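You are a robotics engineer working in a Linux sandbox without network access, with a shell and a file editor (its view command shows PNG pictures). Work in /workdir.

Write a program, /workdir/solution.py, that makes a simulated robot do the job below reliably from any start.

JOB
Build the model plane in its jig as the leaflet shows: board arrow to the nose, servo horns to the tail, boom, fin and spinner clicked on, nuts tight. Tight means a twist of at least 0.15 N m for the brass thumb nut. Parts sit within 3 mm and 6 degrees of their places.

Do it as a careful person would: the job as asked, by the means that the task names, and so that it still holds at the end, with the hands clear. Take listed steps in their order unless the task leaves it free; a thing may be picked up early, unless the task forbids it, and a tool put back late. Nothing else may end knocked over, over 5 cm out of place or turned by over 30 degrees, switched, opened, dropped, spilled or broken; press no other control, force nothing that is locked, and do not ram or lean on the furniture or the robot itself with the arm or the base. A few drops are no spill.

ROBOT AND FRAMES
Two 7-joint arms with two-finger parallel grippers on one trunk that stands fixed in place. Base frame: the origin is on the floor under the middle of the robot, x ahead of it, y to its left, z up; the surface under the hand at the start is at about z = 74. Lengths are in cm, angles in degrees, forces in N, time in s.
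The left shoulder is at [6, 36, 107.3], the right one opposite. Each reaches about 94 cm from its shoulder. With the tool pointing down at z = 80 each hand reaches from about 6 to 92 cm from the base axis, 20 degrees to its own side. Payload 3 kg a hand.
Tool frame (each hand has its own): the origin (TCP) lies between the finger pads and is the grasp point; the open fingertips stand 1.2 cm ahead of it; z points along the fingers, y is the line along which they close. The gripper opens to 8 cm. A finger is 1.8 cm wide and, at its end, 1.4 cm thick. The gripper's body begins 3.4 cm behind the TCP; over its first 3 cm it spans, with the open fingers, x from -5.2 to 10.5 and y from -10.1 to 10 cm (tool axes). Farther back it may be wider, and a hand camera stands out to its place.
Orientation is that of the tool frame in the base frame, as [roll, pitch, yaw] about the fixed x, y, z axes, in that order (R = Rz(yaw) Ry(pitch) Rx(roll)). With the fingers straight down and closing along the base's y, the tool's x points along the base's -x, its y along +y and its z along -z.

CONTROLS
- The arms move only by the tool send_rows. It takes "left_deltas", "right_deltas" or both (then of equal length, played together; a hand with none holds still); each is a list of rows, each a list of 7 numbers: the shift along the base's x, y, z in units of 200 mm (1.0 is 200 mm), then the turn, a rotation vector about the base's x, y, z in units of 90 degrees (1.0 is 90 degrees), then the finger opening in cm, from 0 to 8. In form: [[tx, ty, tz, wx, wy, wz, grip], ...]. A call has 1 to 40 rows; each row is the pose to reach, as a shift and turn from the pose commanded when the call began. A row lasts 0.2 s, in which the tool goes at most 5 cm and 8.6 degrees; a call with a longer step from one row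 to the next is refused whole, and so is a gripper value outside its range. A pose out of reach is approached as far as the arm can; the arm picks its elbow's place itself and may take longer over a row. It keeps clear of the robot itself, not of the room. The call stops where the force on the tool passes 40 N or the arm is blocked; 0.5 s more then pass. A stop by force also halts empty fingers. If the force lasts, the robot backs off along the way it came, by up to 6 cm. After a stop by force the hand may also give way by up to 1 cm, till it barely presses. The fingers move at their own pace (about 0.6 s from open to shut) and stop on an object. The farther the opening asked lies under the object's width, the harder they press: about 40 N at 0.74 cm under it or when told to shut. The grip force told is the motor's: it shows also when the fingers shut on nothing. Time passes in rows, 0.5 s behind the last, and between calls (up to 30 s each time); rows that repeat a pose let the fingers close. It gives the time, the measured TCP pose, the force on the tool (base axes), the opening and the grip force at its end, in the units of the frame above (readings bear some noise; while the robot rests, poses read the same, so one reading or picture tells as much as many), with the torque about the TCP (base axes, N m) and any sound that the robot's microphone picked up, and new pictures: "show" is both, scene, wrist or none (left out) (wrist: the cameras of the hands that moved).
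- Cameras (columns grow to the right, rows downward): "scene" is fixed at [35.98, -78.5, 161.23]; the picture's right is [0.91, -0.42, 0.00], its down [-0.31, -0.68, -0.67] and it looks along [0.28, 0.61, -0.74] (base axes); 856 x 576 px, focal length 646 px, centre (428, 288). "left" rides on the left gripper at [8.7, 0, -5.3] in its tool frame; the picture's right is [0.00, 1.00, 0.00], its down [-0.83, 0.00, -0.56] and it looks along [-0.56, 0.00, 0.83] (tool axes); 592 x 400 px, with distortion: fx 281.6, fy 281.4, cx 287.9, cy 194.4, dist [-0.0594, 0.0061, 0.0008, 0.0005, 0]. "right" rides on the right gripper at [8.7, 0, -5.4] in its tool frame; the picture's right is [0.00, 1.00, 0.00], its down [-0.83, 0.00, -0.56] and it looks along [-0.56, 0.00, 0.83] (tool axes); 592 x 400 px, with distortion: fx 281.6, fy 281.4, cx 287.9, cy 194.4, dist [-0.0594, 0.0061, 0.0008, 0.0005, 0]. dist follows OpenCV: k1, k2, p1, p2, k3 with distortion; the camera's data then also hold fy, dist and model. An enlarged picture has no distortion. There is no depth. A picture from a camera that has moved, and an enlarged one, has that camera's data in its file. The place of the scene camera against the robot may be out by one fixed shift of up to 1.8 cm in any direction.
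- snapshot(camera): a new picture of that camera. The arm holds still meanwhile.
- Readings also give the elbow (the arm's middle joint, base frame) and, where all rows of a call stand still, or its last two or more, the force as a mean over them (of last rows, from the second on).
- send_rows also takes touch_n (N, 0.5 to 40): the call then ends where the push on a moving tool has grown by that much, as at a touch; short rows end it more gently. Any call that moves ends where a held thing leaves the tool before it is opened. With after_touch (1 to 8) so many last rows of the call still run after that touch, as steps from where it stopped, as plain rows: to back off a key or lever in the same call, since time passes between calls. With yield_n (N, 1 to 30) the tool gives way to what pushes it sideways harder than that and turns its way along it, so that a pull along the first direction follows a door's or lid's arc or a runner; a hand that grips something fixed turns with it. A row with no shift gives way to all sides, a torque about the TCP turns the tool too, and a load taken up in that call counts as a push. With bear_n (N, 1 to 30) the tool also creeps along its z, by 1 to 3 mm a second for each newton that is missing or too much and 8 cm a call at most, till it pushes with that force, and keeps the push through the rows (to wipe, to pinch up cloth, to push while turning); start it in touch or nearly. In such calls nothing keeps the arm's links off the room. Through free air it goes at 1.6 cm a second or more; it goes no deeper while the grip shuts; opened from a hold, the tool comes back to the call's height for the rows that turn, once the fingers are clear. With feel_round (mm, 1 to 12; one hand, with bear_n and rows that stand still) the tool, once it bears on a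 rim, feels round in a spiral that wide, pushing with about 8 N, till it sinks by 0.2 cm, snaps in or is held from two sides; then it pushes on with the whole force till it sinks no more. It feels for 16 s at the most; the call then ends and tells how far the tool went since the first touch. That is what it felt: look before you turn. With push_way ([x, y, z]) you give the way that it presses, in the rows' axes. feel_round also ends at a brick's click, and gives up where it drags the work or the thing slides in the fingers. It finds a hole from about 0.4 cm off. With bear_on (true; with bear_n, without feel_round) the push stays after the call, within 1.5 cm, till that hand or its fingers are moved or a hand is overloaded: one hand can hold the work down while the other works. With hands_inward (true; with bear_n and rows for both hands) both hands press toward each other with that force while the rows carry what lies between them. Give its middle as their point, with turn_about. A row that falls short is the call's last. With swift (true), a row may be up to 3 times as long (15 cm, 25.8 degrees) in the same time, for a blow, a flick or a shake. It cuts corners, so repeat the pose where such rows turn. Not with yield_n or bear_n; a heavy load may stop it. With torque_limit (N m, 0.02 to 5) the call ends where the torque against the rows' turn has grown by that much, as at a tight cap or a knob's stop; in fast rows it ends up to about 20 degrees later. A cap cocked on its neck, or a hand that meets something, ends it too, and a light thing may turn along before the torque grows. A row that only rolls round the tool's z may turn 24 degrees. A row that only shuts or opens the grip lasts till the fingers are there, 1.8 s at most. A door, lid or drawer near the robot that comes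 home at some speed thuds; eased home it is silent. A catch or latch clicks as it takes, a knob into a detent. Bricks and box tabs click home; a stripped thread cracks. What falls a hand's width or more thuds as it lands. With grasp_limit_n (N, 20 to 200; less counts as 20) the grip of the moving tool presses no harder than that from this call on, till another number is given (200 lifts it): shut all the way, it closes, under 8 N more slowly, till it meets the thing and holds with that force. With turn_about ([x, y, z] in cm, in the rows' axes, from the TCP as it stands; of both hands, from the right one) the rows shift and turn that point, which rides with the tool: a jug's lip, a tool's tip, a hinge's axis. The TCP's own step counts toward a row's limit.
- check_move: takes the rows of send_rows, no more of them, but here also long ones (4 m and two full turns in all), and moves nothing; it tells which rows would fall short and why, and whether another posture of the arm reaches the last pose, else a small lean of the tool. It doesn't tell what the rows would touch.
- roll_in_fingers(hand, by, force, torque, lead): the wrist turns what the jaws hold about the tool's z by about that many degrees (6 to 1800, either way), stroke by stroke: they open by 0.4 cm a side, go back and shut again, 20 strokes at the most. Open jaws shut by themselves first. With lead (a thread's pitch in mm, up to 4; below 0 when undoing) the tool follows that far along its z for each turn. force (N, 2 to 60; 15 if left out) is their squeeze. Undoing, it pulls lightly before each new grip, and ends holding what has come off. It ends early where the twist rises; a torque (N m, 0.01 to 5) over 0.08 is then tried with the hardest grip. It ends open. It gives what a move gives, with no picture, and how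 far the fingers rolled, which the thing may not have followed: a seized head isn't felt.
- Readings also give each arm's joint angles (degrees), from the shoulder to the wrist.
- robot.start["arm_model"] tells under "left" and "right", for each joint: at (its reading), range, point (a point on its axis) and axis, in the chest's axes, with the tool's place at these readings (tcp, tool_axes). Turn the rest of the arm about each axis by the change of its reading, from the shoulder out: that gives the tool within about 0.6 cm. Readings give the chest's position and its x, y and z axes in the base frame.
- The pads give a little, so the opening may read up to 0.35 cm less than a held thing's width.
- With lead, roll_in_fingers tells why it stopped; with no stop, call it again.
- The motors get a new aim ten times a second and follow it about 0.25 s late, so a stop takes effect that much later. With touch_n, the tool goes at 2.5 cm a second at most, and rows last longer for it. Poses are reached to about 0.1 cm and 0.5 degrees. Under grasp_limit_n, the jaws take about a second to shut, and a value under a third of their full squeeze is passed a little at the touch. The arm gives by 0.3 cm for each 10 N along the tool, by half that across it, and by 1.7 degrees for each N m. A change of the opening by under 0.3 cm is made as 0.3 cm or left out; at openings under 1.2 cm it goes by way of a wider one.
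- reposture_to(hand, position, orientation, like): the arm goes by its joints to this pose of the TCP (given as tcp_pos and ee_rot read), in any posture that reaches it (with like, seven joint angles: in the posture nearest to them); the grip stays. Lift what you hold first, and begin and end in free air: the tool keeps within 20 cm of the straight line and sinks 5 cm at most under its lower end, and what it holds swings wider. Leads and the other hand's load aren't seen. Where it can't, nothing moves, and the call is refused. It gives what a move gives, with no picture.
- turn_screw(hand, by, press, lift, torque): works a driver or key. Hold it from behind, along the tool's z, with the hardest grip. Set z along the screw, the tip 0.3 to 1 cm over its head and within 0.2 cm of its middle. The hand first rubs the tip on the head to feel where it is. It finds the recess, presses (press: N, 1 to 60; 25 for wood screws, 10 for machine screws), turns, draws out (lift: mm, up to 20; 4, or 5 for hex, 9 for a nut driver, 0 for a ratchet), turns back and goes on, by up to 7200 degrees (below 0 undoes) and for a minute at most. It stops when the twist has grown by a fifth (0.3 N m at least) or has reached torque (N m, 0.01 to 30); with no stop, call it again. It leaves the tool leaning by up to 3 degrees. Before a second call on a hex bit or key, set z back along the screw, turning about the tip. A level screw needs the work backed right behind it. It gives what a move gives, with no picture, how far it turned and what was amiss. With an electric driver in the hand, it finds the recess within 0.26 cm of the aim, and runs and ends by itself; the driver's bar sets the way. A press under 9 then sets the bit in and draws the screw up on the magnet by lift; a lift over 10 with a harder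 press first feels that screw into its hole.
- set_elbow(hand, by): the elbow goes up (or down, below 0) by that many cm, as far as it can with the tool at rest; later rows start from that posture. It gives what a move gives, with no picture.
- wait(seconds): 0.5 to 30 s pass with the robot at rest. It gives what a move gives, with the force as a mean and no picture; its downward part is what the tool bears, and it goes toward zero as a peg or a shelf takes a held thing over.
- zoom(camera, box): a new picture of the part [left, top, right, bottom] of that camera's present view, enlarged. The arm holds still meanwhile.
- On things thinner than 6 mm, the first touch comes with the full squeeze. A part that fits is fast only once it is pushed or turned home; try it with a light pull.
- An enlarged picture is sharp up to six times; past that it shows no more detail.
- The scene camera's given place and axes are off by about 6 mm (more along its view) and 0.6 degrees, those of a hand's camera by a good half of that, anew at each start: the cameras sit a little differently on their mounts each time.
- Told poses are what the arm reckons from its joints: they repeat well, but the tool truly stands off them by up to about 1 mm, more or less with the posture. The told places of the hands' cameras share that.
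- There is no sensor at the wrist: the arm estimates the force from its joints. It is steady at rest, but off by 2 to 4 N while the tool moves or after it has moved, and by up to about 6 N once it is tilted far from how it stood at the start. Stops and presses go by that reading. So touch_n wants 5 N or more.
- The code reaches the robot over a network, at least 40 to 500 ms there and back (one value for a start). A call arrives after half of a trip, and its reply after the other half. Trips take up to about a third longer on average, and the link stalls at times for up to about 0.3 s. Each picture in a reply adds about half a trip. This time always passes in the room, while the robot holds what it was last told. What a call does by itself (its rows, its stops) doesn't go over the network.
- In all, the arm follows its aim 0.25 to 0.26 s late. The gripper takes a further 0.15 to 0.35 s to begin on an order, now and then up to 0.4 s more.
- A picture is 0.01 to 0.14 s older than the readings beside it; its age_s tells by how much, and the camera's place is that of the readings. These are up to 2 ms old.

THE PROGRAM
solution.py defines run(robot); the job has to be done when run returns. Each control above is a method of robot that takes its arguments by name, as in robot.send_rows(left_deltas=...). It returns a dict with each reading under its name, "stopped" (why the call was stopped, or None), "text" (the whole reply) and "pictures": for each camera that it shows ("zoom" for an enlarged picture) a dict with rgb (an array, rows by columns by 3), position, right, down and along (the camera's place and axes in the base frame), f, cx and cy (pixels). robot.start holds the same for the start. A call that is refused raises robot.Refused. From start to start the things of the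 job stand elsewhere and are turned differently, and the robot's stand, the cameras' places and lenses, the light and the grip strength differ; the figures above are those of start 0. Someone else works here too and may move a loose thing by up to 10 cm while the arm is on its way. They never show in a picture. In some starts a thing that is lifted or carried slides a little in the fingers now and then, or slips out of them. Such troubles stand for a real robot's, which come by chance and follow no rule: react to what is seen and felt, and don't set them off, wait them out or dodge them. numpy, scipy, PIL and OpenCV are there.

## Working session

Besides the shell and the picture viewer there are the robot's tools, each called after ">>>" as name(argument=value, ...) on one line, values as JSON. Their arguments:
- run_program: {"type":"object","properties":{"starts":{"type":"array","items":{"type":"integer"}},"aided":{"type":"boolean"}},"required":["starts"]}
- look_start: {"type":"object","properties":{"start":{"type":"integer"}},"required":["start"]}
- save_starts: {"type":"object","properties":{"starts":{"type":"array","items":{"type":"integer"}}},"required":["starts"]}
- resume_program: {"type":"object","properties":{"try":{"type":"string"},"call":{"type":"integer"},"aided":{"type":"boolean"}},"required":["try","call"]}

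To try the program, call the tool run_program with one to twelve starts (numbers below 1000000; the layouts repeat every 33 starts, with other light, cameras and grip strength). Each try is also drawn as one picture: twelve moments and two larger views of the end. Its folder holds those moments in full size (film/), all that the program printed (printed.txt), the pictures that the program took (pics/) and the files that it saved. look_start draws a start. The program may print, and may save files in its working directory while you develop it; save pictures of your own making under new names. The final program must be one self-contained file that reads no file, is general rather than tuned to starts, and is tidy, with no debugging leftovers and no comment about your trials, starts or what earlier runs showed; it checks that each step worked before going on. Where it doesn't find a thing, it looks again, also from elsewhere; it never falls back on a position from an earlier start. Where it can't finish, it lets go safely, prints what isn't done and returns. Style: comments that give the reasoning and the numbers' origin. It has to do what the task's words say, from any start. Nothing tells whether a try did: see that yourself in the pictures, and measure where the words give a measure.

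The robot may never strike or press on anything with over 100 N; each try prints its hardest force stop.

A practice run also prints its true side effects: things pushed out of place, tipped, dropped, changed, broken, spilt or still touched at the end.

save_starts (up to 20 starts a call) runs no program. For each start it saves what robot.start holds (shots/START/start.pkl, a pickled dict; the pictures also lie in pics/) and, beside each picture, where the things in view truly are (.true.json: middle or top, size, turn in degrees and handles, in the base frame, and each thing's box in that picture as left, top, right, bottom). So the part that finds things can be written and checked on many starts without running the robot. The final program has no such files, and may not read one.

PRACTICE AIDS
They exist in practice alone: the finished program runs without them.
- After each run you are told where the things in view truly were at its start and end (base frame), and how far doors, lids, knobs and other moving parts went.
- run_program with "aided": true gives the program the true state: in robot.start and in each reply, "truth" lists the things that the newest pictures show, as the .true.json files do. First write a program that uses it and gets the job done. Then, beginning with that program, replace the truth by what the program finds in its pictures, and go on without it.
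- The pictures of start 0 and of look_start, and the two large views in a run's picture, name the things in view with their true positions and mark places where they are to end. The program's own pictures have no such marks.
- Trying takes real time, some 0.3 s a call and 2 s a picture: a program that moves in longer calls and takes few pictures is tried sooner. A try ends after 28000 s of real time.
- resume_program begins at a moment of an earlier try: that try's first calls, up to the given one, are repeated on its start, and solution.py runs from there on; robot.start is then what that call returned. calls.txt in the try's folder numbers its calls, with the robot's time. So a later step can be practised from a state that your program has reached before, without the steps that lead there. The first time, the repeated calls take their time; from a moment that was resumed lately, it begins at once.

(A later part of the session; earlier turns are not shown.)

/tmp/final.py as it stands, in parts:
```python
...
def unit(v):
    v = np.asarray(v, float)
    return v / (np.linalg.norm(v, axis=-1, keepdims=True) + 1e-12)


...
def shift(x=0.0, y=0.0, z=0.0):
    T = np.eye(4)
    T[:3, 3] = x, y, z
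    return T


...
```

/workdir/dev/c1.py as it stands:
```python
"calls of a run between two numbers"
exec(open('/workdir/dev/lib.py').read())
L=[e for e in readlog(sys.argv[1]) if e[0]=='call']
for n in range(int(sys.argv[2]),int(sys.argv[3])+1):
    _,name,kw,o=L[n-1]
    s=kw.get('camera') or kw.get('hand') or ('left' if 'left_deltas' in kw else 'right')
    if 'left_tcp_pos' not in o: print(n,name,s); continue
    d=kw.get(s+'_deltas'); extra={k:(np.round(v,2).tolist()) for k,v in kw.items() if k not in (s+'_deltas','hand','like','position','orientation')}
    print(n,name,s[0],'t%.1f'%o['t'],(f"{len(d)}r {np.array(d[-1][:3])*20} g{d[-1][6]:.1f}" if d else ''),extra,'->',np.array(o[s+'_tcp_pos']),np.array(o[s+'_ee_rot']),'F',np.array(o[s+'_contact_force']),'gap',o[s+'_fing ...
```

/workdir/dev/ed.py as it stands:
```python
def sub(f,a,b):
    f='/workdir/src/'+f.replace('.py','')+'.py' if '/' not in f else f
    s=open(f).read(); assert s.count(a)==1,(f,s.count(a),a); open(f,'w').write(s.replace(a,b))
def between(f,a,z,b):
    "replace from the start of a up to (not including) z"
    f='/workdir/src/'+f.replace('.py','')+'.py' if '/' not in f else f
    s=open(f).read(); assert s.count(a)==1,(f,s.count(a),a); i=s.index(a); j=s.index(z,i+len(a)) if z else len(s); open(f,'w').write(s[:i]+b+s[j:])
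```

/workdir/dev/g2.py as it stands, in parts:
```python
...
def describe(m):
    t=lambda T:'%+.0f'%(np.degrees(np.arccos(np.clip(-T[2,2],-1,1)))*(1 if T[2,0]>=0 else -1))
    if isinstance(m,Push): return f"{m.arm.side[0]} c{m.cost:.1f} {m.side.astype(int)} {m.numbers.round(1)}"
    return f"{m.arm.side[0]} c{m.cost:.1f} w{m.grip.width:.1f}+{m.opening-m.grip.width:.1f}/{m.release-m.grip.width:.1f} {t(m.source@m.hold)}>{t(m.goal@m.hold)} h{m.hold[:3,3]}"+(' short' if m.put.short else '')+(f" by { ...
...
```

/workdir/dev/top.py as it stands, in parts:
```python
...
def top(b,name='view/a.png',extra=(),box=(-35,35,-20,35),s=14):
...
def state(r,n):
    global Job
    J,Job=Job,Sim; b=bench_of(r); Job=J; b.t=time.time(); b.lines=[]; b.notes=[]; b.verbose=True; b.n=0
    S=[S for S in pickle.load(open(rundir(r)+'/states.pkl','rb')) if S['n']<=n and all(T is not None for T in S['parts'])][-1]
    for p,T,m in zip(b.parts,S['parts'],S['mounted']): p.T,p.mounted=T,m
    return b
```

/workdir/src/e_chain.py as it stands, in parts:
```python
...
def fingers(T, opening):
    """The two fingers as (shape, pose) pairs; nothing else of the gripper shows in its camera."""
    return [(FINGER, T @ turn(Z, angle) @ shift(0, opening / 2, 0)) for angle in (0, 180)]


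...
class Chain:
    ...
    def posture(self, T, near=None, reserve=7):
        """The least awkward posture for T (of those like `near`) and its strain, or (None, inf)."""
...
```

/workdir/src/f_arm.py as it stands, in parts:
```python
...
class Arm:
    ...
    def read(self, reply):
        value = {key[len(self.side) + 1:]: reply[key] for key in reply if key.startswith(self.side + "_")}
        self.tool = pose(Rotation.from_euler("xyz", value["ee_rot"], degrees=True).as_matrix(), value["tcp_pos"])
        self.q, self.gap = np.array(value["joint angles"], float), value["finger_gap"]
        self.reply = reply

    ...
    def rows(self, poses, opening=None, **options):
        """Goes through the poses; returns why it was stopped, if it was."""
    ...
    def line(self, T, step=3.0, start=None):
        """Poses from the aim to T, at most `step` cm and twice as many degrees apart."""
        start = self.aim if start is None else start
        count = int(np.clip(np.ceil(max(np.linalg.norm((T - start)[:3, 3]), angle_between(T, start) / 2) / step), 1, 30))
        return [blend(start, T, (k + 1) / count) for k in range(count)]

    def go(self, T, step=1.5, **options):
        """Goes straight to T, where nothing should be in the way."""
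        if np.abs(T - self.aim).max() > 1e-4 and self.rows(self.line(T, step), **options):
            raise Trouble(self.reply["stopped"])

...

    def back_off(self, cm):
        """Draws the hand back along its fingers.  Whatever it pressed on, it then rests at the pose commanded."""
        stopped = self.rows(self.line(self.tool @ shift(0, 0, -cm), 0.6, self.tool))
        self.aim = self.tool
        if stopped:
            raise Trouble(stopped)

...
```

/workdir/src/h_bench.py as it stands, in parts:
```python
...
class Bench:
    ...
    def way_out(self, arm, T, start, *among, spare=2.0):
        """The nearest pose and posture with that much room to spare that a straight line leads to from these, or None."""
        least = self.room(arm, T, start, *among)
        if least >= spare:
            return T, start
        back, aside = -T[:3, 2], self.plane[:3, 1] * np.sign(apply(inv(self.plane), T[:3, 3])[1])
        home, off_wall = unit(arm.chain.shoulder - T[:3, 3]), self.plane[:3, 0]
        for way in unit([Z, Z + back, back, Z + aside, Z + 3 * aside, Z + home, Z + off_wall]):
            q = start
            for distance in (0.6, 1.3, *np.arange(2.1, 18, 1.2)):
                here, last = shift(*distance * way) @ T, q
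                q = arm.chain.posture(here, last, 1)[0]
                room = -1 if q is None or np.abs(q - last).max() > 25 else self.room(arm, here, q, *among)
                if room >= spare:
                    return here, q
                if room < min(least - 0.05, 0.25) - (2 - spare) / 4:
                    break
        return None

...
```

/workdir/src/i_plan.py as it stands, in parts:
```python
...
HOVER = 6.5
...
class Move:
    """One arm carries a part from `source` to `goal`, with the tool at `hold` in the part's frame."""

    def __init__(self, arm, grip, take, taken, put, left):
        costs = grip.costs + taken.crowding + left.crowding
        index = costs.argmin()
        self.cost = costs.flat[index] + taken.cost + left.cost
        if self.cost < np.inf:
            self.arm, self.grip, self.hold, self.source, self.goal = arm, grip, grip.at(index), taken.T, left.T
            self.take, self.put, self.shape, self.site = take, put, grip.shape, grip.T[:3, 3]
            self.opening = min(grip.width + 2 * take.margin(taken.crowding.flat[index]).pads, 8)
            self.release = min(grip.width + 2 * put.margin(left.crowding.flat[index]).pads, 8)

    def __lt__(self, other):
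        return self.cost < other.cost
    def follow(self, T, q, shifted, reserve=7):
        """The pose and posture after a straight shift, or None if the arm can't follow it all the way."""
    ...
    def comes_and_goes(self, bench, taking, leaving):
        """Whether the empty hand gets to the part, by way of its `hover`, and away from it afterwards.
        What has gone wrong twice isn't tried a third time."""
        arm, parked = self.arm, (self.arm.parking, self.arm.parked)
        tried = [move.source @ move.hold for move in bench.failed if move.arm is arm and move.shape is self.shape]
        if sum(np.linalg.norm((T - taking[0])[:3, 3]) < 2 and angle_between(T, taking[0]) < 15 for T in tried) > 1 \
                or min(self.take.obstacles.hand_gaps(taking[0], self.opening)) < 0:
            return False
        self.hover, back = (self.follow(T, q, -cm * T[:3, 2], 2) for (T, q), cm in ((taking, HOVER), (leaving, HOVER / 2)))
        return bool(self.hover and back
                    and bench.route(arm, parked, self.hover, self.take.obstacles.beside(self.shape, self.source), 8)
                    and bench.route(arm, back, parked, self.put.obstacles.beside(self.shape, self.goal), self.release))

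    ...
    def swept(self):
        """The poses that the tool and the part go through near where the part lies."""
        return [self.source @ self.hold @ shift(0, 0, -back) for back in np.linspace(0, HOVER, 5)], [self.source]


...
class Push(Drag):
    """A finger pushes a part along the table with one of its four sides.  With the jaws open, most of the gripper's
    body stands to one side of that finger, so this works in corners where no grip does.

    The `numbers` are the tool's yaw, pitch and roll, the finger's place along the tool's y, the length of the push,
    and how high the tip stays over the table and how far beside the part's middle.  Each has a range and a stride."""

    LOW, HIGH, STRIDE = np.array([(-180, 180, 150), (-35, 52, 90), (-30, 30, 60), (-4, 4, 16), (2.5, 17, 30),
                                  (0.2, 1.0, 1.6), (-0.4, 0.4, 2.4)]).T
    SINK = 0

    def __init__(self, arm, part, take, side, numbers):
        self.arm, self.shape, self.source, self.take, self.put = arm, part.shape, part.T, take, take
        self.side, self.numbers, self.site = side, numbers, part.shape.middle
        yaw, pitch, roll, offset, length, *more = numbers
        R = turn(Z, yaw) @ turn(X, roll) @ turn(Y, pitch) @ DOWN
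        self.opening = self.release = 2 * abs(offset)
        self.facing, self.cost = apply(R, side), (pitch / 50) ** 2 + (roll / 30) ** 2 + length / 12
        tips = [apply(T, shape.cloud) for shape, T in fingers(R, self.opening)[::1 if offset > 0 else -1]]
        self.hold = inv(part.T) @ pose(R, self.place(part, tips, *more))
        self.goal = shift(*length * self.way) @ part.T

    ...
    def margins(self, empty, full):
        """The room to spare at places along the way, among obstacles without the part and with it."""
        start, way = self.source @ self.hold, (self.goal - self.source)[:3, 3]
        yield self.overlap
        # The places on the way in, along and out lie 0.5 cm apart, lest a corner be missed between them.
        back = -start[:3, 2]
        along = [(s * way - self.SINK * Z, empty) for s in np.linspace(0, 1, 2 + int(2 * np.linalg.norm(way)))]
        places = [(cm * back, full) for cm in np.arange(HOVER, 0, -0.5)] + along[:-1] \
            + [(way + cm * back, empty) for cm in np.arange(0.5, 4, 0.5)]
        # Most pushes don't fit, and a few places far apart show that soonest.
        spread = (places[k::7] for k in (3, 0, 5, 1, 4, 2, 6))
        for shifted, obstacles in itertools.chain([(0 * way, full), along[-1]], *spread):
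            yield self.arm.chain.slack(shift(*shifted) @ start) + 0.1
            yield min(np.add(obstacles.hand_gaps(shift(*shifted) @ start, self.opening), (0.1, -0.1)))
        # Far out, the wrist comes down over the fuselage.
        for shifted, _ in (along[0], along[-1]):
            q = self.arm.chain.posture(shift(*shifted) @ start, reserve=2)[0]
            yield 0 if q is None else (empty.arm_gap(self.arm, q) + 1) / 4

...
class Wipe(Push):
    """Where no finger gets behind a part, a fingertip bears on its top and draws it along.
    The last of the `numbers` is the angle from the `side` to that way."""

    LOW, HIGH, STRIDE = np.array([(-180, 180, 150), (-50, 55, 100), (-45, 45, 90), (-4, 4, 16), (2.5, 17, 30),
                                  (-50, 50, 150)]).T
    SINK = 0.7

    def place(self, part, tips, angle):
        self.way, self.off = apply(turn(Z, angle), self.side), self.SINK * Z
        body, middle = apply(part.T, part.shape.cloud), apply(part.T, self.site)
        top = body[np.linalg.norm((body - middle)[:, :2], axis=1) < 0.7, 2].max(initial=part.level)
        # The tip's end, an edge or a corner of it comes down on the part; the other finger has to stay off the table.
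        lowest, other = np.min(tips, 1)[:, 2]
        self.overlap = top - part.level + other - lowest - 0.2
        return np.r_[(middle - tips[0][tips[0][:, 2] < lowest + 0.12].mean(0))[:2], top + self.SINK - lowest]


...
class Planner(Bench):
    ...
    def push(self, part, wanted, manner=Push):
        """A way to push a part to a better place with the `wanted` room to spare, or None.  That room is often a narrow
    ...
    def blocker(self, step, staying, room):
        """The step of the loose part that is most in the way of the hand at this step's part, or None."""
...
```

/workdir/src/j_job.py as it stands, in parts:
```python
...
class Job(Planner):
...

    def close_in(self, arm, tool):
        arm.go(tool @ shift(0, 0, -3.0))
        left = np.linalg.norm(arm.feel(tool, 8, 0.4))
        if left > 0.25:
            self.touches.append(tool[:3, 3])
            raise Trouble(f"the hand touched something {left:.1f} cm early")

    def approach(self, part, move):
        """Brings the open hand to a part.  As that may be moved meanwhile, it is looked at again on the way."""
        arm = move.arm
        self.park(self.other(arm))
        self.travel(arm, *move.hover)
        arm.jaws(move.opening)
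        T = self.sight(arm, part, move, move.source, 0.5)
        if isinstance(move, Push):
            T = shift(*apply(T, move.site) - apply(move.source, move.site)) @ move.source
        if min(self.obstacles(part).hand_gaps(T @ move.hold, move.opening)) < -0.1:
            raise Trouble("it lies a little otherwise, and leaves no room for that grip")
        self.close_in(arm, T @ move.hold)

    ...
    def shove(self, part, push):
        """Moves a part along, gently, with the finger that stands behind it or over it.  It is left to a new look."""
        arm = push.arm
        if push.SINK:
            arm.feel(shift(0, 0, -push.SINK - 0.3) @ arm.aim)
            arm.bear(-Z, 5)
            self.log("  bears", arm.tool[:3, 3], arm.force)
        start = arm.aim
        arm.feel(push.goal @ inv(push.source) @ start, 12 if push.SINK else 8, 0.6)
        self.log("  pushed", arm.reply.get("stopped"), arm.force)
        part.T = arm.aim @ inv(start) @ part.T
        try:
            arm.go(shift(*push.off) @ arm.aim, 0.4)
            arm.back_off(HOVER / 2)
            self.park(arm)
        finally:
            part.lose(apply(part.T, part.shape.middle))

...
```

View /workdir/view/a.png

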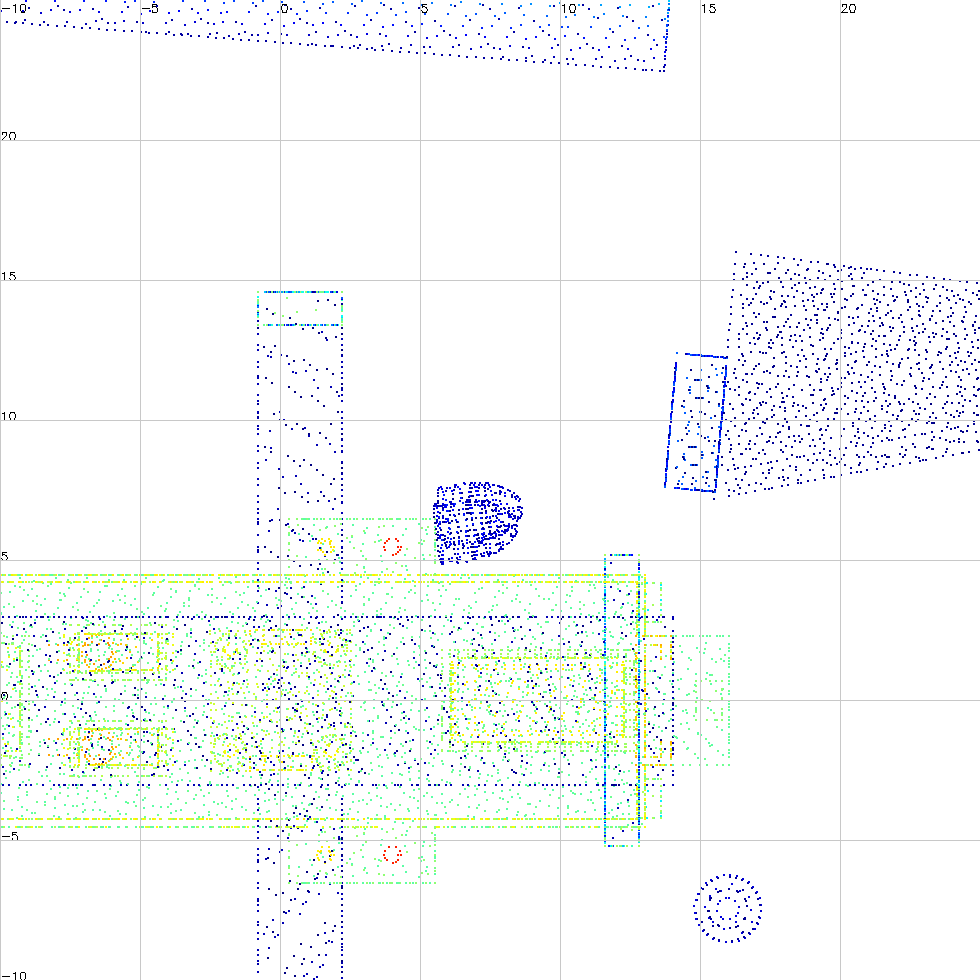

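```bash
cd /workdir && grep -n "TROUBLE" runs/047_start236/log.txt | cut -c1-250; n=$(grep -m1 "refused" runs/047_start236/log.txt | cut -d' ' -f1); awk -v a=$((n-25)) -v b=$((n+70)) '$1>=a && $1<=b' runs/047_start236/log.txt | grep -v "sight\|hold\|merit" | cut -c1-200; python dev/c1.py 047_start236 $((n-8)) $((n+6)) | cut -c1-220; grep -l "refused" runs/04*/log.txt; cat src/e_chain.py
```

```text
290:695   TROUBLE the right arm refused reposture_to: it found no way there; nothing moved
299:715   TROUBLE the right arm refused reposture_to: it found no way there; nothing moved
675   shut gap 2.04 of 2.20 27.4
682   down 0.05217102017192152
684 spinner mount r c1.8 w2.2+1.2/0.7 +27>+20 h[-0.67  0.    1.08]
692   shut gap 2.11 of 2.20 26.8
695   TROUBLE the right arm refused reposture_to: it found no way there; nothing moved
705 spinner mount r c1.7 w2.2+1.2/0.7 +26>+20 h[-0.67  0.    1.08]
712   shut gap 2.11 of 2.20 27.2
715   TROUBLE the right arm refused reposture_to: it found no way there; nothing moved
726 spinner move r c0.0 w2.2+1.2/0.7 -5>-3 h[-0.3   0.    0.53]
733   shut gap 2.07 of 2.20 26.8
740   down 0.04709177588753835
742 spinner mount r c3.1 w2.2+1.2/0.2 +17>+18 h[-0.66  0.    1.45]
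750   shut gap 2.11 of 2.20 26.9
757   base 0.76/147 [0.14 0.   0.01] [-0.41  0.01  0.21] [0.08 0.1  0.24]
759   in left 0.14 of 1.13 [ 0.7 -3.9 -0.4]  False
760   press 14 [ 67.26 -22.46  83.33] [ -0.87 -11.35  -0.08] 
761   press 22 [ 67.24 -22.35  83.37] [ -2.82 -18.75   1.11] heard: snap
765   base 0.57/264 [0.24 0.13 0.26] [-0.16 -0.81  0.14] [0.12 0.13 0.27]
765   seat 0.74/303 [ 0.24 -0.1   0.1 ] [-1.2  -1.29  0.92]
687 send_rows r t1482.5 1r [0. 0. 0.] g3.4 {} -> [34.67 -7.4  81.6 ] [179.9 -27.2  39.1] F [ 0.3  2.1 -0.1] gap 3.43  
688 zoom right
689 send_rows r t1484.1 3r [ 0.9   1.13 -3.15] g3.4 {} -> [35.56 -6.31 78.5 ] [-179.7  -28.3   41.8] F [-0.5  1.4 -0.4] gap 3.43  
690 send_rows r t1486.4 8r [ 1.05  0.95 -2.64] g3.4 {'touch_n': 8} -> [36.63 -5.35 75.85] [-179.7  -28.3   41.7] F [-0.8  2.4  1.3] gap 3.43  
691 zoom right
692 send_rows r t1488.4 2r [0. 0. 0.] g0.0 {'grasp_limit_n': 200} -> [36.62 -5.35 75.85] [-179.7  -28.3   41.7] F [-0.8  2.4  1.4] gap 2.11  
693 send_rows r t1489.9 2r [ 0.01 -0.03  2.12] g0.0 {} -> [36.59 -5.39 77.91] [-179.7  -28.3   41.7] F [-0.4  1.5 -0.8] gap 2.11  
694 reposture_to r t1491.5  {} -> [39.1  -4.28 91.01] [-176.3  -33.7   38.8] F [0.7 2.1 0.4] gap 2.11  
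695 reposture_to r t1493.2  {} -> [36.62 -5.34 94.07] [-179.4  -28.4   41.4] F [0.1 1.3 0.4] gap 2.11  
696 reposture_to r t1495.5  {} -> [38.42 -4.35 92.12] [-176.7  -32.6   38.1] F [-0.3  2.2  0.7] gap 2.11  
697 reposture_to r t1497.0  {} -> [36.93 -5.46 81.81] [179.9 -27.   39.1] F [0.4 1.7 0. ] gap 2.11  
698 send_rows r t1501.2 17r [ 0.    0.   -6.54] g0.0 {'touch_n': 6} -> [37.03 -5.53 75.78] [180.  -27.1  39. ] F [-0.2  0.5  1.1] gap 2.11 stopped in row 17 (right hand): the force on the tool changed by as mu 
699 send_rows r t1502.7 1r [0. 0. 0.] g2.8 {} -> [36.95 -5.49 75.78] [180.  -27.1  39. ] F [-0.3  0.  -0.2] gap 2.79  
700 send_rows r t1504.6 6r [-1.15 -0.88  2.89] g2.8 {} -> [35.83 -6.41 78.66] [179.9 -27.1  39. ] F [-0.2  2.3 -0.2] gap 2.79  
701 send_rows r t1506.5 1r [0. 0. 0.] g8.0 {} -> [35.83 -6.42 78.64] [179.9 -27.1  39. ] F [-0.1  2.3 -0.1] gap 7.99  
runs/047_start236/log.txt


# ----------------------------------------------------------------------------------------------
# The arm's joints and the gripper's shape.
# ----------------------------------------------------------------------------------------------

DOWN = turn(Y, 180)

# The gripper in its tool frame, from the given figures and from pictures of it.  A finger is drawn from its pad outward.
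FINGER = Shape([box(-0.9, 0.9, 0, 1.47, -0.6, 1.2, "black"),
                slab([(0.85, -0.5), (1.55, -0.5), (2.6, -2.1), (1.75, -2.1)], -1.0, 1.0, "white", SIDEWAYS),
                box(-1.05, 1.05, 1.2, 2.6, -3.4, -2.1, "white")], step=0.3, slack=0.08)
PALM = Shape([slab([(s * x, z) for s in SIDES for x, z in ((1.8, -3.4), (2.1, -4.2), (2.7, -9))],
                   -10.3, 10.3, "white", turn(X, 90)),
              box(-5.2, -2, -1.7, 1.7, -8, -4.6, "black"),
              slab([(7.2, -6.3), (9.5, -5), (10.75, -6.85), (8.55, -8.25)], -1.4, 1.4, "black", turn(X, 90)),
              slab([(2.5, -8.9), (8.3, -6.7), (8.5, -7.7), (2.5, -10)], -1.4, 1.4, "black", turn(X, 90)),
              lathe(0, 0, [(-11, 3.4), (-9, 3.4)], "white", 10), lathe(0, 0, [(-17, 4.6), (-11, 4.6)], "white", 10),
              box(-3.2, 3.2, 0, 9.3, -14.7, -11.3, "white")], step=1.0, slack=0.08)


def fingers(T, opening):
    """The two fingers as (shape, pose) pairs; nothing else of the gripper shows in its camera."""
    return [(FINGER, T @ turn(Z, angle) @ shift(0, opening / 2, 0)) for angle in (0, 180)]


def swing(axis, p, q):
    """The angle about the axis that takes p to q."""
    return np.arctan2(np.cross(p, q) @ axis, np.sum(p * q, -1) - (p @ axis) * (q @ axis))


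def two_swings(outer, inner, p, q):
    """Angles about two square axes that take p to q, inner one first: both answers, on a new first axis."""
    with np.errstate(invalid="ignore"):
        rest = np.sqrt(np.sum(p * p, -1) - (p @ inner) ** 2 - (q @ outer) ** 2)
    between = (p @ inner)[..., None] * inner + (q @ outer)[..., None] * outer \
        + np.stack([rest, -rest])[..., None] * np.cross(outer, inner)
    return swing(outer, between, q), swing(inner, p, between)


class Chain:
    """The seven joints of one arm.  The first three meet in the shoulder, the fifth and sixth in the wrist."""

    def __init__(self, start, side):
        model = start["arm_model"][side]
        chest = pose(np.array(start["chest axes"], float).T, start["chest position"])
        self.at, self.range = np.array(model["at"], float), np.array(model["range"], float)
        self.points, self.axes = apply(chest, model["point"]), unit(np.array(model["axis"]) @ chest[:3, :3].T)
        self.tool = chest @ pose(Rotation.from_matrix(np.array(model["tool_axes"]).T).as_matrix(), model["tcp"])
        self.shoulder, self.inward = self.points[0], -1 if side == "left" else 1

    def links(self, q):
        """How each link has moved from where the model shows it."""
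        T, out = np.eye(4), []
        for point, axis, angle in zip(self.points, self.axes, np.radians(q - self.at)):
            R = rotation(axis * angle)
            T = T @ pose(R, point - R @ point)
            out.append(T)
        return out

    def forward(self, q):
        return self.links(q)[-1] @ self.tool

    def balls(self, q):
        """Centres and radii of balls that enclose elbow, forearm and wrist.  The forearm meets joint 6 from the arm's
        inner side, where it stands out by 13 cm; the housing of joint 7 ends 29 cm behind the TCP."""
        links = self.links(q)
        elbow, wrist = (apply(links[k], self.points[k]) for k in (3, 4))
        aside = self.inward * links[4][:3, :3] @ self.axes[5]
        fore = wrist + 0.3 * (elbow - wrist)
        housing = apply(links[6] @ self.tool, [(0, 0, -11), (0, 0, -19), (0, 0, -26)])
        return (np.array([elbow, (elbow + wrist) / 2, fore, fore + 7 * aside, wrist, wrist + 9 * aside, *housing]),
                np.array([11, 9, 6, 6.5, 7, 6.5, 6, 6.5, 6.5]))

    def slack(self, T):
        """How much farther from the shoulder the wrist could be, with the tool at T."""
        shoulder, elbow, wrist = self.points[[0, 3, 4]]
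        (x, y, z), (u, v, w) = apply(inv(T), shoulder), apply(inv(self.tool), wrist)
        stretched = np.linalg.norm(elbow - shoulder) + np.linalg.norm(wrist - elbow)
        return stretched - np.hypot(np.hypot(x, y) - np.hypot(u, v), z - w)

    def solutions(self, T, last):
        """The postures that reach T with these angles of joint 7, in closed form (Paden and Kahan)."""
        a, S, P4, W, P7 = self.axes, *self.points[[0, 3, 4, 6]]
        moved = T @ inv(self.tool)
        R = moved[:3, :3] @ spin(a[6], -np.radians(last - self.at[6]))
        to_shoulder = S - apply(moved, P7) - R @ (W - P7)
        u, v = W - P4, S - P4
        bend = swing(a[3], u, v)
        with np.errstate(invalid="ignore"):
            d4 = bend - np.sign(bend) * np.arccos((u @ u + v @ v - np.sum(to_shoulder ** 2, 1))
                                                  / (2 * np.linalg.norm(u) * np.linalg.norm(v)))
        d5, d6 = two_swings(a[4], a[5], np.einsum("nij,ni->nj", R, to_shoulder), spin(a[3], -d4) @ v - u)
        upper = R @ np.swapaxes(spin(a[3], d4) @ spin(a[4], d5) @ spin(a[5], d6), -1, -2)
        d1, d2 = two_swings(a[0], a[1], a[2], upper @ a[2])
        d3 = swing(a[2], a[1], np.swapaxes(spin(a[0], d1) @ spin(a[1], d2), -1, -2) @ upper @ a[1])
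        q = np.stack(np.broadcast_arrays(*np.degrees(np.broadcast_arrays(d1, d2, d3, d4, d5, d6)),
                                         last - self.at[6]), -1).reshape(-1, 7) + self.at
        middle = self.range.mean(1)
        q = (q - middle + 180) % 360 - 180 + middle
        return q[np.isfinite(q).all(1)]

    def strain(self, q, reserve):
        """How awkward postures are: elbow swung aside, joints near their ends, arm stretched (straight at 27).
        Those with less than `reserve` degrees left in a joint are ruled out."""
        # The elbow's bend follows from the distance alone, so it may come closer to its end than the others.
        margin = np.minimum(q - self.range[:, 0], self.range[:, 1] - q + (0, 0, 0, 4, 0, 0, 0))
        aside = np.sin(np.radians(q[:, 1])) * np.sin(np.radians(q[:, 2]))
        cost = (aside / 0.45) ** 2 + (q[:, 2] / 90) ** 2 + (q[:, 4] / 110) ** 4 \
            + np.sum((np.maximum(28 - margin, 0) / 16) ** 2, 1) + (np.maximum(70 - q[:, 3], 0) / 22) ** 2
        return np.where((margin.min(1) > reserve) & (q[:, 3] > 26 + 2 * reserve), cost, np.inf)

    def posture(self, T, near=None, reserve=7):
        """The least awkward posture for T (of those like `near`) and its strain, or (None, inf)."""
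        # Where the arm lies in one plane, its elbow swings far for a tiny turn of joint 7: look closely there.
        flat = -np.degrees(swing(self.axes[6], self.points[4] - self.points[6],
                                 apply(self.tool @ inv(T), self.shoulder) - self.points[6])) + self.at[6]
        close = np.r_[0, np.outer(SIDES, 0.02 * 1.35 ** np.arange(19)).ravel()]
        best, last = (None, np.inf), np.r_[np.arange(*self.range[6], 4.0), flat + close, flat + 180 + close]
        for _ in range(3):
            q = self.solutions(T, last)
            cost = self.strain(q, reserve)
            rank = cost if near is None else cost + np.sum(((q - near) / 25) ** 2, 1)
            if not np.isfinite(cost).any():
                break
            best = q[rank.argmin()], cost[rank.argmin()]
            if abs(best[0][2]) < 5 and near is None:
                break
            last = best[0][6] + close
        return best
```

```bash
cd /workdir && cat dev/g2.py dev/pb.py; cat src/d_kinds.py
```

```text
"plays the job through without a robot, from a survey's state"
exec(open('/workdir/dev/lib.py').read())
def describe(m):
    t=lambda T:'%+.0f'%(np.degrees(np.arccos(np.clip(-T[2,2],-1,1)))*(1 if T[2,0]>=0 else -1))
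    if isinstance(m,Push): return f"{m.arm.side[0]} c{m.cost:.1f} {m.side.astype(int)} {m.numbers.round(1)}"
    return f"{m.arm.side[0]} c{m.cost:.1f} w{m.grip.width:.1f}+{m.opening-m.grip.width:.1f}/{m.release-m.grip.width:.1f} {t(m.source@m.hold)}>{t(m.goal@m.hold)} h{m.hold[:3,3]}"+(' short' if m.put.short else '')+(f" by {(m.goal-m.source)[:2,3]}" if isinstance(m,Drag) else '')
def _go(s,T,*a,**k):
    q=s.chain.posture(T,s.q,1)[0]
    if q is None: raise Trouble('out of reach')
    s.aim=s.tool=T; s.q=q
def _sw(s,q,T): s.aim=s.tool=T; s.q=q
def _jaws(s,o):
    if abs(o-s.opening)>.01: s.gap=s.opening=o; s.grasp=None
def _feel(s,T,*a): _go(s,T); return np.zeros(3)
def _shut(s,n,o=0): s.gap=s.grasp=s.expect; s.opening=o; s.reply={s.side+'_grasp_force':0}
Arm.go,Arm.swing_to,Arm.jaws,Arm.feel,Arm.shut=_go,_sw,_jaws,_feel,_shut
Arm.force=0; Arm.bear=lambda s,*a,**k:None
Arm.back_off=lambda s,cm:_go(s,s.tool@shift(0,0,-cm))
_lose=Part.lose
def lose(s,near): s.true=s.T; _lose(s,near)
Part.lose=lose
class Sim(Job):
    def views(s,*a): return []
    def check_hold(s,*a): return True
    def sight(s,arm,part,move,T,slack):
        if not isinstance(move,Push): arm.expect=move.grip.thickness-.05
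        s.n+=slack==.5; part.T=T; return T
    def draw_out(s,part,move):
        Job.draw_out(s,part,move); part.true=move.goal@inv(move.source)@(move.turned if s.n%2 else move.source)
    def insert(s,step,move): s.travel(move.arm,*move.above,part=step.part); move.arm.go(move.goal@move.hold)
    def press(s,arm,step): arm.clicked=True; step.part.in_hand=inv(arm.tool)@step.kind.nearest(s.target(step)[0],arm.tool@step.part.in_hand)
    def tighten(s,arm): return True
    def straighten(s,step): pass
    def check_seat(s,arm,step,fast):
        T,out=s.target(step); T=step.kind.nearest(T,step.part.T); d=(step.part.T-T)[:3,3]@out
        if out[2]>.9: d=min(d,.18) if step.fix=='click' else 0
        step.part.T=shift(*d*out)@T; return d
    def search(s,step):
        part=step.part
        if getattr(part,'true',None) is None: raise Failure('missing '+part.kind.name)
        part.T=part.true
    def log(s,*w):
        if w[0].startswith('  ') and 'TROUBLE' not in w[0] and not (s.verbose and 'pushes' in w[0]): return
        t=time.time()-s.t; s.t=time.time(); line=' '.join(map(str,w)); s.lines.append('%4.1fs '%t+line)
        if s.verbose: print(s.lines[-1],flush=True)
        if 'TROUBLE' in line or 'blocked' in line or any(k in line for k in ('drag','push','wipe')) or t>25 or ' c' in line and float(line.split(' c')[1].split()[0])>5: s.notes.append('[%.0fs %s]'%(t,' '.join(line.split(' w')[0].split(' [')[0].split()[:6])))
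        if sum('TROUBLE' in n for n in s.notes)>1: raise Failure('troubles')
def sim(r,verbose=False,change=None):
    global Job
    J,Job=Job,Sim; b=bench_of(r); Job=J; b.t=t0=time.time(); b.lines=[]; b.notes=[]; b.verbose=verbose; b.n=0
    if change: change(b)
    try: b.build(); b.finish(); end='ok'
    except (Trouble,Failure) as e: end='FAIL '+str(e)
    pickle.dump([(p.T,p.mounted) for p in b.parts],open(rundir(r)+'/simend.pkl','wb'))
    print(r,'%.0fs'%(time.time()-t0),b.n,'moves',end,' '.join(b.notes),flush=True); open(rundir(r)+'/sim.txt','w').write('\n'.join(b.lines)+'\n'); return b
def sim_end(r):
    global Job
    J,Job=Job,Sim; b=bench_of(r); Job=J; b.t=time.time(); b.lines=[]; b.notes=[]; b.verbose=True; b.n=0
    for p,(T,m) in zip(b.parts,pickle.load(open(rundir(r)+'/simend.pkl','rb'))): p.T,p.mounted=T,m
    return b
if sys.argv[0].endswith('g2.py'):
    for r in sys.argv[1:]: sim(r,len(sys.argv)==2)
"benchmark of the push search: python dev/pb.py [patchfile] ; env K = half"
import sys; patch=sys.argv[1:]
exec(open('/workdir/dev/top.py').read())
for f in patch: exec(open(f).read())
CASES=[('039_start137',339,'spinner'),('044_start170',362,'spinner'),('039_start132',266,'thumb nut'),('039_start135',113,'spacer'),('043_start149',138,'spacer'),('044_start171',281,'thumb nut'),('044_start174',115,'spacer'),('044_start150',242,'spinner')]
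import os
for r,n,name in CASES[int(os.environ['K'])::2]:
    out=[]
    for seed in range(int(os.environ.get('N',2))):
        b=state(r,n); b.verbose=False; b.random=np.random.default_rng(seed); logs=[]; b.log=lambda *w:logs.append(w)
        parts=[s.part for s in b.steps if s.kind.name==name and not s.part.mounted]
        part=min(parts,key=lambda p:b.obstacles(p).tree.query(p.T[:3,3]+8*Z)[0])
        t=time.process_time(); p=b.push(part,b.arms,0.1)
        out.append('%3.0fs %s %s'%(time.process_time()-t,' '.join('%.1f/%.2f'%x for x in logs[-1][1][:3]),describe(p) if p else None))
    print(r,name,apply(inv(b.plane),part.T[:3,3])[:2],'\n   '+'\n   '.join(out),flush=True)


# ----------------------------------------------------------------------------------------------
# The parts: how each can lie, where it can be held, and where it goes.
# ----------------------------------------------------------------------------------------------

def spins(count):
    return [turn(Z, 360 * k / count) for k in range(count)]


def site(axis, x, y, z, cost=0.0):
    """Two opposite faces (or lines, on a round body) for the pads: those of this box across that axis.
    The cost marks a poorer hold, such as one far from where the part is pushed home."""
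    return axis, np.array([x, y, z], float), cost


class Kind:
    """`rests` are the ways it lies on the table as turns about x and y, the `usual` first ones being those of a
    part that was laid out rather than dropped.  `alike` are the turns that leave it looking the same."""

    def __init__(self, name, shape, keys, rests, sites, alike=1, usual=1, halves=(0,)):
        self.name, self.shape, self.keys, self.sites, self.usual = name, shape, keys.split(), sites, usual
        self.alike, self.round, self.halves = spins(alike), alike > 4, halves
        self.card = any(solid.paint == "card" for solid in shape.solids)
        turns = [turn(X, a) @ turn(Y, b) for a, b in rests]
        self.rests = [shift(0, 0, -apply(R, shape.points)[:, 2].min()) @ R for R in turns]

    def same(self, A, B, cm, degrees):
        """Whether two poses of it agree that well."""
        slant = np.degrees(np.arccos(np.clip(A[:3, 2] @ B[:3, 2], -1, 1)))
        return np.linalg.norm(apply(A, self.shape.middle) - apply(B, self.shape.middle)) < cm \
            and (slant if self.round else min(angle_between(A @ S, B) for S in self.alike)) < degrees

    def nearest(self, T, to):
        """Of the poses that look like T, the one that is turned most like `to`."""
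        return min((T @ S for S in self.alike), key=lambda A: angle_between(A, to))

    def levelled(self, T):
        """The same pose, but of a round part on its side with its y axis level."""
        if self.round and abs(T[2, 2]) < 0.7:
            return T @ turn(Z, np.degrees(np.arctan2(-T[2, 1], -T[2, 0])))
        return T

    def grounded(self, T, z):
        """The pose raised or lowered to rest on the level z."""
        return shift(0, 0, z - apply(T, self.shape.points)[:, 2].min()) @ T

    def settled(self, T, z):
        """The pose that it rocks to, about its lowest edge, when let go on the level z."""
        ups = np.array([S[:3, :3] @ rest[2, :3] for rest in self.rests for S in self.alike]) @ T[:3, :3].T
        edge = min(apply(T, self.shape.points), key=lambda point: point[2])
        rock = pose(rotation(np.cross(ups[ups[:, 2].argmax()], Z)), edge) @ shift(*-edge)
        return self.levelled(self.grounded(rock @ T, z))

    @cached_property
    def grips(self):
        """Half a turn brings a round part's grips onto those with the fingers swapped."""
        grips = []
        for site, sign in itertools.product(self.sites, SIDES[self.round:]):
            y, z, x = np.roll(np.eye(3), -site[0], 0)
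            square = pose(np.c_[sign * x, sign * y, z], site[1].mean(1))
            grips += [Grip(self.shape, site, square @ turn(Y, angle)) for angle in range(0, 360, 10)]
        return grips

    def pinches(self, up):
        """Grips from about `up` (in its own frame), along its faces and at any slant that the jaws can make good;
        the squarest come first."""
        skews = (0,) if self.round and abs(up[2]) > 0.7 else range(-45, 46, 15)
        slants = [(turn(Z, skew) @ turn(X, roll) @ turn(Y, pitch), (skew / 25) ** 2 + (roll / 15) ** 2 + (pitch / 50) ** 2)
                  for skew, roll, pitch in itertools.product(skews, range(-20, 21, 10), range(-30, 51, 10))]
        found = []
        for site, sign in itertools.product(self.sites, SIDES[self.round:]):
            y = sign * np.eye(3)[site[0]]
            if abs(y @ up) < 0.25:
                x = unit(np.cross(up, y))
                room = max(np.abs(x) @ np.ptp(site[1], axis=1) - 1.2, 0)
                for along in np.linspace(-room / 2, room / 2, 1 + int(np.ceil(room / 1.5))):
                    square = pose(np.c_[x, y, np.cross(x, y)], site[1].mean(1) + along * x)
                    found += [(cost + site[2] / 3 + abs(along) / 8, site, square @ slant) for slant, cost in slants]
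        return (Grip(self.shape, site, T) for _, site, T in sorted(found, key=lambda f: f[0]))

    @cached_property
    def patterns(self):
        """For each rest, by the first of the key paints that shows in it."""
        return [[next(p for p in (Pattern(self.shape, rest, key, side=side) for key in self.keys) if p.shows)
                 for side in self.halves] for rest in self.rests]


UP, OVER, LEFT, RIGHT, FRONT = (0, 0), (180, 0), (90, 0), (-90, 0), (0, 90)

SERVO = Kind("servo", servo_shape(), "white", [UP, LEFT, RIGHT],
             [site(1, (-1.4, 1.4), (-0.65, 0.65), (0, 2.6)), site(0, (-1.95, 1.95), (-0.64, 0.64), (1.85, 2.05), 1)])
RECEIVER = Kind("receiver", receiver_shape(), "purple", [UP, LEFT, FRONT],
                [site(1, (-0.95, 0.95), (-2, 2), (0.15, 1.65)), site(0, (-1.1, 1.1), (-1.85, 1.85), (0.15, 1.65))], 2)
BATTERY = Kind("battery", battery_shape(), "yellow", [UP, OVER, LEFT],
               [site(1, (-2.85, 2.85), (-1.5, 1.5), (0.25, 1.95)), site(0, (-3.1, 3.1), (-1.25, 1.25), (0.25, 1.95), 1)], 2)
SPACER = Kind("spacer", spacer_shape(), "blue", [UP, FRONT], [site(1, (0, 0), (-0.6, 0.6), (0.05, 1.25))], 24)
BOARD = Kind("board", board_shape(), "mint", [UP, OVER],
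             [site(1, (-1.1, 1.1), (-2.5, 2.5), (0, 1.1)),
              *[site(0, (-1.1, 1.1), (y - 0.25, y + 0.25), (0.16, 1.1), 2) for y in (-2.25, 2.25)]])
BOOM = Kind("boom", boom_shape(), "orange", [UP, LEFT, RIGHT],
            [site(1, (-2, 2), (-1, 1), (0, 2)), site(2, (-2, 2), (-1, 1), (0, 2), 2),
             *[site(axis, (x - 2.3, x + 2.3), (-0.7, 0.7), (0, 1.4), 1) for axis in (1, 2) for x in (-4.4, -9)],
             site(1, (-15.8, -11.4), (-1, 1), (0, 1.4), 2), site(0, (-15.05, -12.15), (0, 0), (1.4, 3.65), 2)], usual=3)
TAILPLANE = Kind("tailplane", tailplane_shape(), "card", [UP, OVER],
                 [site(1, (-2.2, 2.2), (-0.8, 0.8), (0.3, 1.2)), site(0, (-2.2, 2.2), (-0.8, 0.8), (0.3, 1.2), 0.5)],
                 halves=SIDES)
FIN = Kind("fin", fin_shape(), "card", [(96.4, 0), (-96.4, 0), UP],
           [site(0, (-2.2, 2.2), (-0.9, 0.9), (0, 1.4)), site(1, (-2.2, 2.2), (-0.9, 0.9), (0, 1.4)),
            site(2, (-2.2, 2.2), (-0.9, -0.3), (0, 1.4), 2), site(2, (-2.2, 2.2), (0.3, 0.9), (0, 1.4), 2)], usual=2)
WINGS = [Kind(f"{paint}-tipped wing", wing_shape(s, paint), paint + " card", [UP, (180 + 12 * s, 0)],
              [site(1, (-2.4, 2.4), (-0.9, 0.9), (0.3, 3)), site(0, (-2.4, 2.4), (-0.9, 0.9), (0.3, 3), 0.6)])
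         for s, paint in ((1, "red"), (-1, "green"))]
BRIDGE = Kind("bridge", bridge_shape(), "orange", [UP],
              [site(0, (-1.3, 1.3), (y - 2, y + 2), (0, 0.79), abs(y) / 3) for y in (0, 4.7)], 2)
NUT = Kind("thumb nut", nut_shape(), "brass", [UP, OVER, FRONT], [site(1, (0, 0), (-1.2, 1.2), (0.4, 1.25))], 24)
MOTOR = Kind("motor", motor_shape(), "red", [UP, (0, 101.7)], [site(1, (0, 0), (-1.4, 1.4), (0.4, 2.82))], 4)
PROPELLER = Kind("propeller", propeller_shape(), "black", [UP], [site(1, (0, 0), (-0.75, 0.75), (0, 1))], 2)
SPINNER = Kind("spinner", spinner_shape(), "white", [(0, 97), UP], [site(1, (0, 0), (-1.1, 1.1), (0, 1.16))], 24, usual=2)

# Large and distinct parts are looked for first, so that their pixels can't be taken for a smaller one's.
KIT = [*WINGS, TAILPLANE, FIN, BOOM, BRIDGE, BATTERY, PROPELLER, MOTOR, BOARD, RECEIVER, *[NUT] * 2, *[SPACER] * 4,
       *[SERVO] * 2, SPINNER]


class Part:
    """One piece of the kit.  T is its pose (None while unknown), `in_hand` its pose in the tool that holds it.
    `pushes` counts how often it was let go in its place without being home."""

    def __init__(self, kind):
        self.kind, self.shape = kind, kind.shape
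        self.T, self.in_hand, self.last_seen, self.pushes, self.mounted = None, None, None, 0, False

    @property
    def level(self):
        """The height of what it lies on."""
        return apply(self.T, self.shape.points)[:, 2].min()

    def lose(self, near):
        self.T, self.in_hand, self.last_seen, self.pushes = None, None, near, 0


class Step:
    """One part's place, as a pose in the frame of what it goes on: an earlier step's part, or else the fuselage.

    It comes in against `out` (in that frame) and is guided over the last `lead` cm.  `fix` is how it is made fast.
    What goes on `level` doesn't drop the last of the way by itself.
    """

    def __init__(self, kind, place, lead, on=None, out=Z, fix=None):
        self.kind, self.place, self.lead, self.on, self.out, self.fix = kind, place, lead, on, np.array(out), fix
        self.part, self.level = None, on is not None and on.kind is MOTOR


def leaflet_steps():
    """The steps in the leaflet's order.  Heights are sums of the parts' own; leads are those of pegs and pockets."""
    boom = Step(BOOM, shift(-15.21, 0, PAD_TOP), 1.63, fix="click")
    motor = Step(MOTOR, shift(13.09, 0, SHAFT_Z) @ turn(Y, 90), 3.1)
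    return [*[Step(SERVO, shift(-5.8, 1.7 * s, FLOOR), 1.0) for s in SIDES],
            Step(RECEIVER, shift(-10.4, 0, FLOOR), 0.6), Step(BATTERY, shift(9.2, 0, FLOOR), 0.8),
            *[Step(SPACER, shift(1.8 * s, 1.8 * t, FLOOR), 2.4) for s in SIDES for t in SIDES],
            Step(BOARD, shift(0, 0, FLOOR + 1.3), 1.1), boom,
            Step(TAILPLANE, shift(-13.6, 0, 1.4), 2.4, boom), Step(FIN, shift(-13.6, 0, 2.6), 1.2, boom, fix="click"),
            *[Step(wing, shift(2.8, 5.5 * s, PAD_TOP), 4.84) for wing, s in zip(WINGS, (1, -1))],
            Step(BRIDGE, shift(4.0, 0, PAD_TOP + 3.0), 1.84),
            *[Step(NUT, shift(4.0, 5.5 * s, PAD_TOP + 3.79), 1.05, fix="thread") for s in SIDES], motor,
            Step(PROPELLER, shift(0, 0, 3.35), 2.13, motor), Step(SPINNER, shift(0, 0, 4.35), 1.13, motor, fix="click")]
```

```bash
cd /workdir && cat > /tmp/e1.py <<'E'
exec(open('/workdir/dev/ed.py').read())
sub('h_bench','''        least = self.room(arm, T, start, *among)
        if least >= spare:
            return T, start''','''        at_first = self.room(arm, T, start, *among)
        if at_first >= spare:
            return T, start''')
sub('h_bench','''            q = start
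            for distance in (0.6, 1.3, *np.arange(2.1, 18, 1.2)):
                here, last = shift(*distance * way) @ T, q
                q = arm.chain.posture(here, last, 1)[0]
                room = -1 if q is None or np.abs(q - last).max() > 25 else self.room(arm, here, q, *among)
                if room >= spare:
                    return here, q
                if room < min(least - 0.05, 0.25) - (2 - spare) / 4:
                    break
''','''            q, room, least, distance = start, at_first, at_first, 0
            while distance < 17 and room > min(least - 0.05, 0.25) - (2 - spare) / 4:
                # A thin blade mustn't get past the tray's floor between two steps, nor pass as only touching it.
                distance, least = distance + np.clip(room, 0.4, 1.2), max(least, min(room, 0.2))
                here, last = shift(*distance * way) @ T, q
                q = arm.chain.posture(here, last, 1)[0]
                room = -1 if q is None or np.abs(q - last).max() > 25 else self.room(arm, here, q, *among)
                if room >= spare:
                    return here, q
''')
sub('i_plan','''    """One arm carries a part from `source` to `goal`, with the tool at `hold` in the part's frame."""

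''','''    """One arm carries a part from `source` to `goal`, with the tool at `hold` in the part's frame.
    The empty hand comes from `behind` and leaves that way, in the tool's axes."""

    behind = -Z

''')
sub('i_plan','''        self.hover, back = (self.follow(T, q, -cm * T[:3, 2], 2) for (T, q), cm in ((taking, HOVER), (leaving, HOVER / 2)))
''','''        self.hover, back = (self.follow(T, q, cm * T[:3, :3] @ self.behind, 2)
                            for (T, q), cm in ((taking, HOVER), (leaving, HOVER / 2)))
''')
sub('i_plan','''[self.source @ self.hold @ shift(0, 0, -back) for back in np.linspace(0, HOVER, 5)]''','''[self.source @ self.hold @ shift(*cm * self.behind) for cm in np.linspace(0, HOVER, 5)]''')
sub('i_plan','''    The `numbers` are the tool's yaw, pitch and roll, the finger's place along the tool's y, the length of the push,
    and how high the tip stays over the table and how far beside the part's middle.  Each has a range and a stride."""

    LOW, HIGH, STRIDE = np.array([(-180, 180, 150), (-35, 52, 90), (-30, 30, 60), (-4, 4, 16), (2.5, 17, 30),
                                  (0.2, 1.0, 1.6), (-0.4, 0.4, 2.4)]).T''','''    The `numbers` are the tool's yaw, pitch and roll, the finger's place along the tool's y, the length of the push,
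    how the hand comes in (0 along its fingers, 1 from straight above), and how high the tip stays over the table
    and how far beside the part's middle.  Each has a range and a stride."""

    LOW, HIGH, STRIDE = np.array([(-180, 180, 150), (-35, 52, 90), (-30, 30, 60), (-4, 4, 16), (2.5, 17, 30),
                                  (0, 1.3, 5), (0.2, 1.0, 1.6), (-0.4, 0.4, 2.4)]).T''')
sub('i_plan','''        yaw, pitch, roll, offset, length, *more = numbers
''','''        yaw, pitch, roll, offset, length, steep, *more = numbers
''')
sub('i_plan','''        self.opening = self.release = 2 * abs(offset)
''','''        self.opening = self.release = 2 * abs(offset)
        self.behind = unit(steep * R[2, :3] - (1 - steep) * Z)
''')
sub('i_plan','''        back = -start[:3, 2]
        along''','''        back = start[:3, :3] @ self.behind
        along''')
sub('i_plan','''                                  (-50, 50, 150)]).T''','''                                  (0, 1.3, 5), (-50, 50, 150)]).T''')
sub('f_arm','''    def back_off(self, cm):
        """Draws the hand back along its fingers.  Whatever it pressed on, it then rests at the pose commanded."""
        stopped = self.rows(self.line(self.tool @ shift(0, 0, -cm), 0.6, self.tool))''','''    def back_off(self, cm, behind=-Z):
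        """Draws the hand back, in its own axes.  Whatever it pressed on, it then rests at the pose commanded."""
        stopped = self.rows(self.line(self.tool @ shift(*cm * behind), 0.6, self.tool))''')
sub('j_job','''    def close_in(self, arm, tool):
        arm.go(tool @ shift(0, 0, -3.0))''','''    def close_in(self, arm, tool, behind=-Z):
        arm.go(tool @ shift(*3 * behind))''')
sub('j_job','''        self.close_in(arm, T @ move.hold)''','''        self.close_in(arm, T @ move.hold, move.behind)''')
sub('j_job','''            arm.go(shift(*push.off) @ arm.aim, 0.4)
            arm.back_off(HOVER / 2)''','''            arm.go(shift(*push.off) @ arm.aim, 0.4)
            arm.back_off(HOVER / 2, push.behind)''')
E
python /tmp/e1.py && sed -i 's/Arm.back_off=lambda s,cm:_go(s,s.tool@shift(0,0,-cm))/Arm.back_off=lambda s,cm,b=-Z:_go(s,s.tool@shift(*cm*b))/' dev/g2.py && cat > dev/t203.py <<'E'
import os
exec(open('/workdir/dev/top.py').read())
K=int(os.environ['K'])
for seed in range(2):
    b=state('047_start203',320); b.random=np.random.default_rng(seed+2*K)
    st=b.steps[-1]; sp=st.part
    t=time.process_time(); p=b.push(sp,0.1); print('with all',describe(p) if p else None,time.process_time()-t)
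    t=time.process_time(); bl=b.blocker(st,(),0.2); print('blocker',bl and bl.kind.name,time.process_time()-t)
E
(K=0 python dev/t203.py > /tmp/o0 2>&1 & K=1 python dev/t203.py > /tmp/o1 2>&1; wait); cat /tmp/o0 /tmp/o1 | sed 's/np.float64//g'
```

```text
31.4s   pushes [((-8.1), (-0.68)), ((-9.4), (-0.73)), ((-10.3), (-0.86)), ((-10.9), (-0.97)), ((-12.7), (-1.08))]
with all None 31.016641361
39.3s   pushes [((5.1), (0.33)), ((4.0), (0.2)), ((3.6), (0.2)), ((1.4), (-0.08)), ((1.2), (-0.1))]
blocker red-tipped wing 39.08905462600001
32.3s   pushes [((-5.4), (-0.44)), ((-5.6), (-0.46)), ((-6.5), (-0.54)), ((-6.9), (-0.59)), ((-7.0), (-0.58))]
with all None 31.954672468
43.3s   pushes [((5.1), (0.34)), ((4.3), (0.29)), ((3.2), (0.13)), ((3.2), (0.13)), ((2.7), (0.16))]
blocker red-tipped wing 43.161152922
28.0s   pushes [((-7.8), (-0.58)), ((-8.4), (-0.71)), ((-8.7), (-0.76)), ((-8.8), (-0.73)), ((-9.8), (-0.91))]
with all None 27.93571546
40.3s   pushes [((5.2), (0.35)), ((4.0), (0.2)), ((3.8), (0.21)), ((3.3), (0.13)), ((3.2), (0.15))]
blocker red-tipped wing 40.37984202999999
32.1s   pushes [((-8.0), (-0.61)), ((-8.4), (-0.69)), ((-9.8), (-0.86)), ((-12.3), (-1.13)), ((-12.7), (-1.1))]
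with all None 32.000990675
38.7s   pushes [((3.7), (0.2)), ((2.2), (0.23)), ((2.1), (0.02)), ((1.1), (-0.1)), ((0.7), (-0.16))]
blocker red-tipped wing 38.72517847
```

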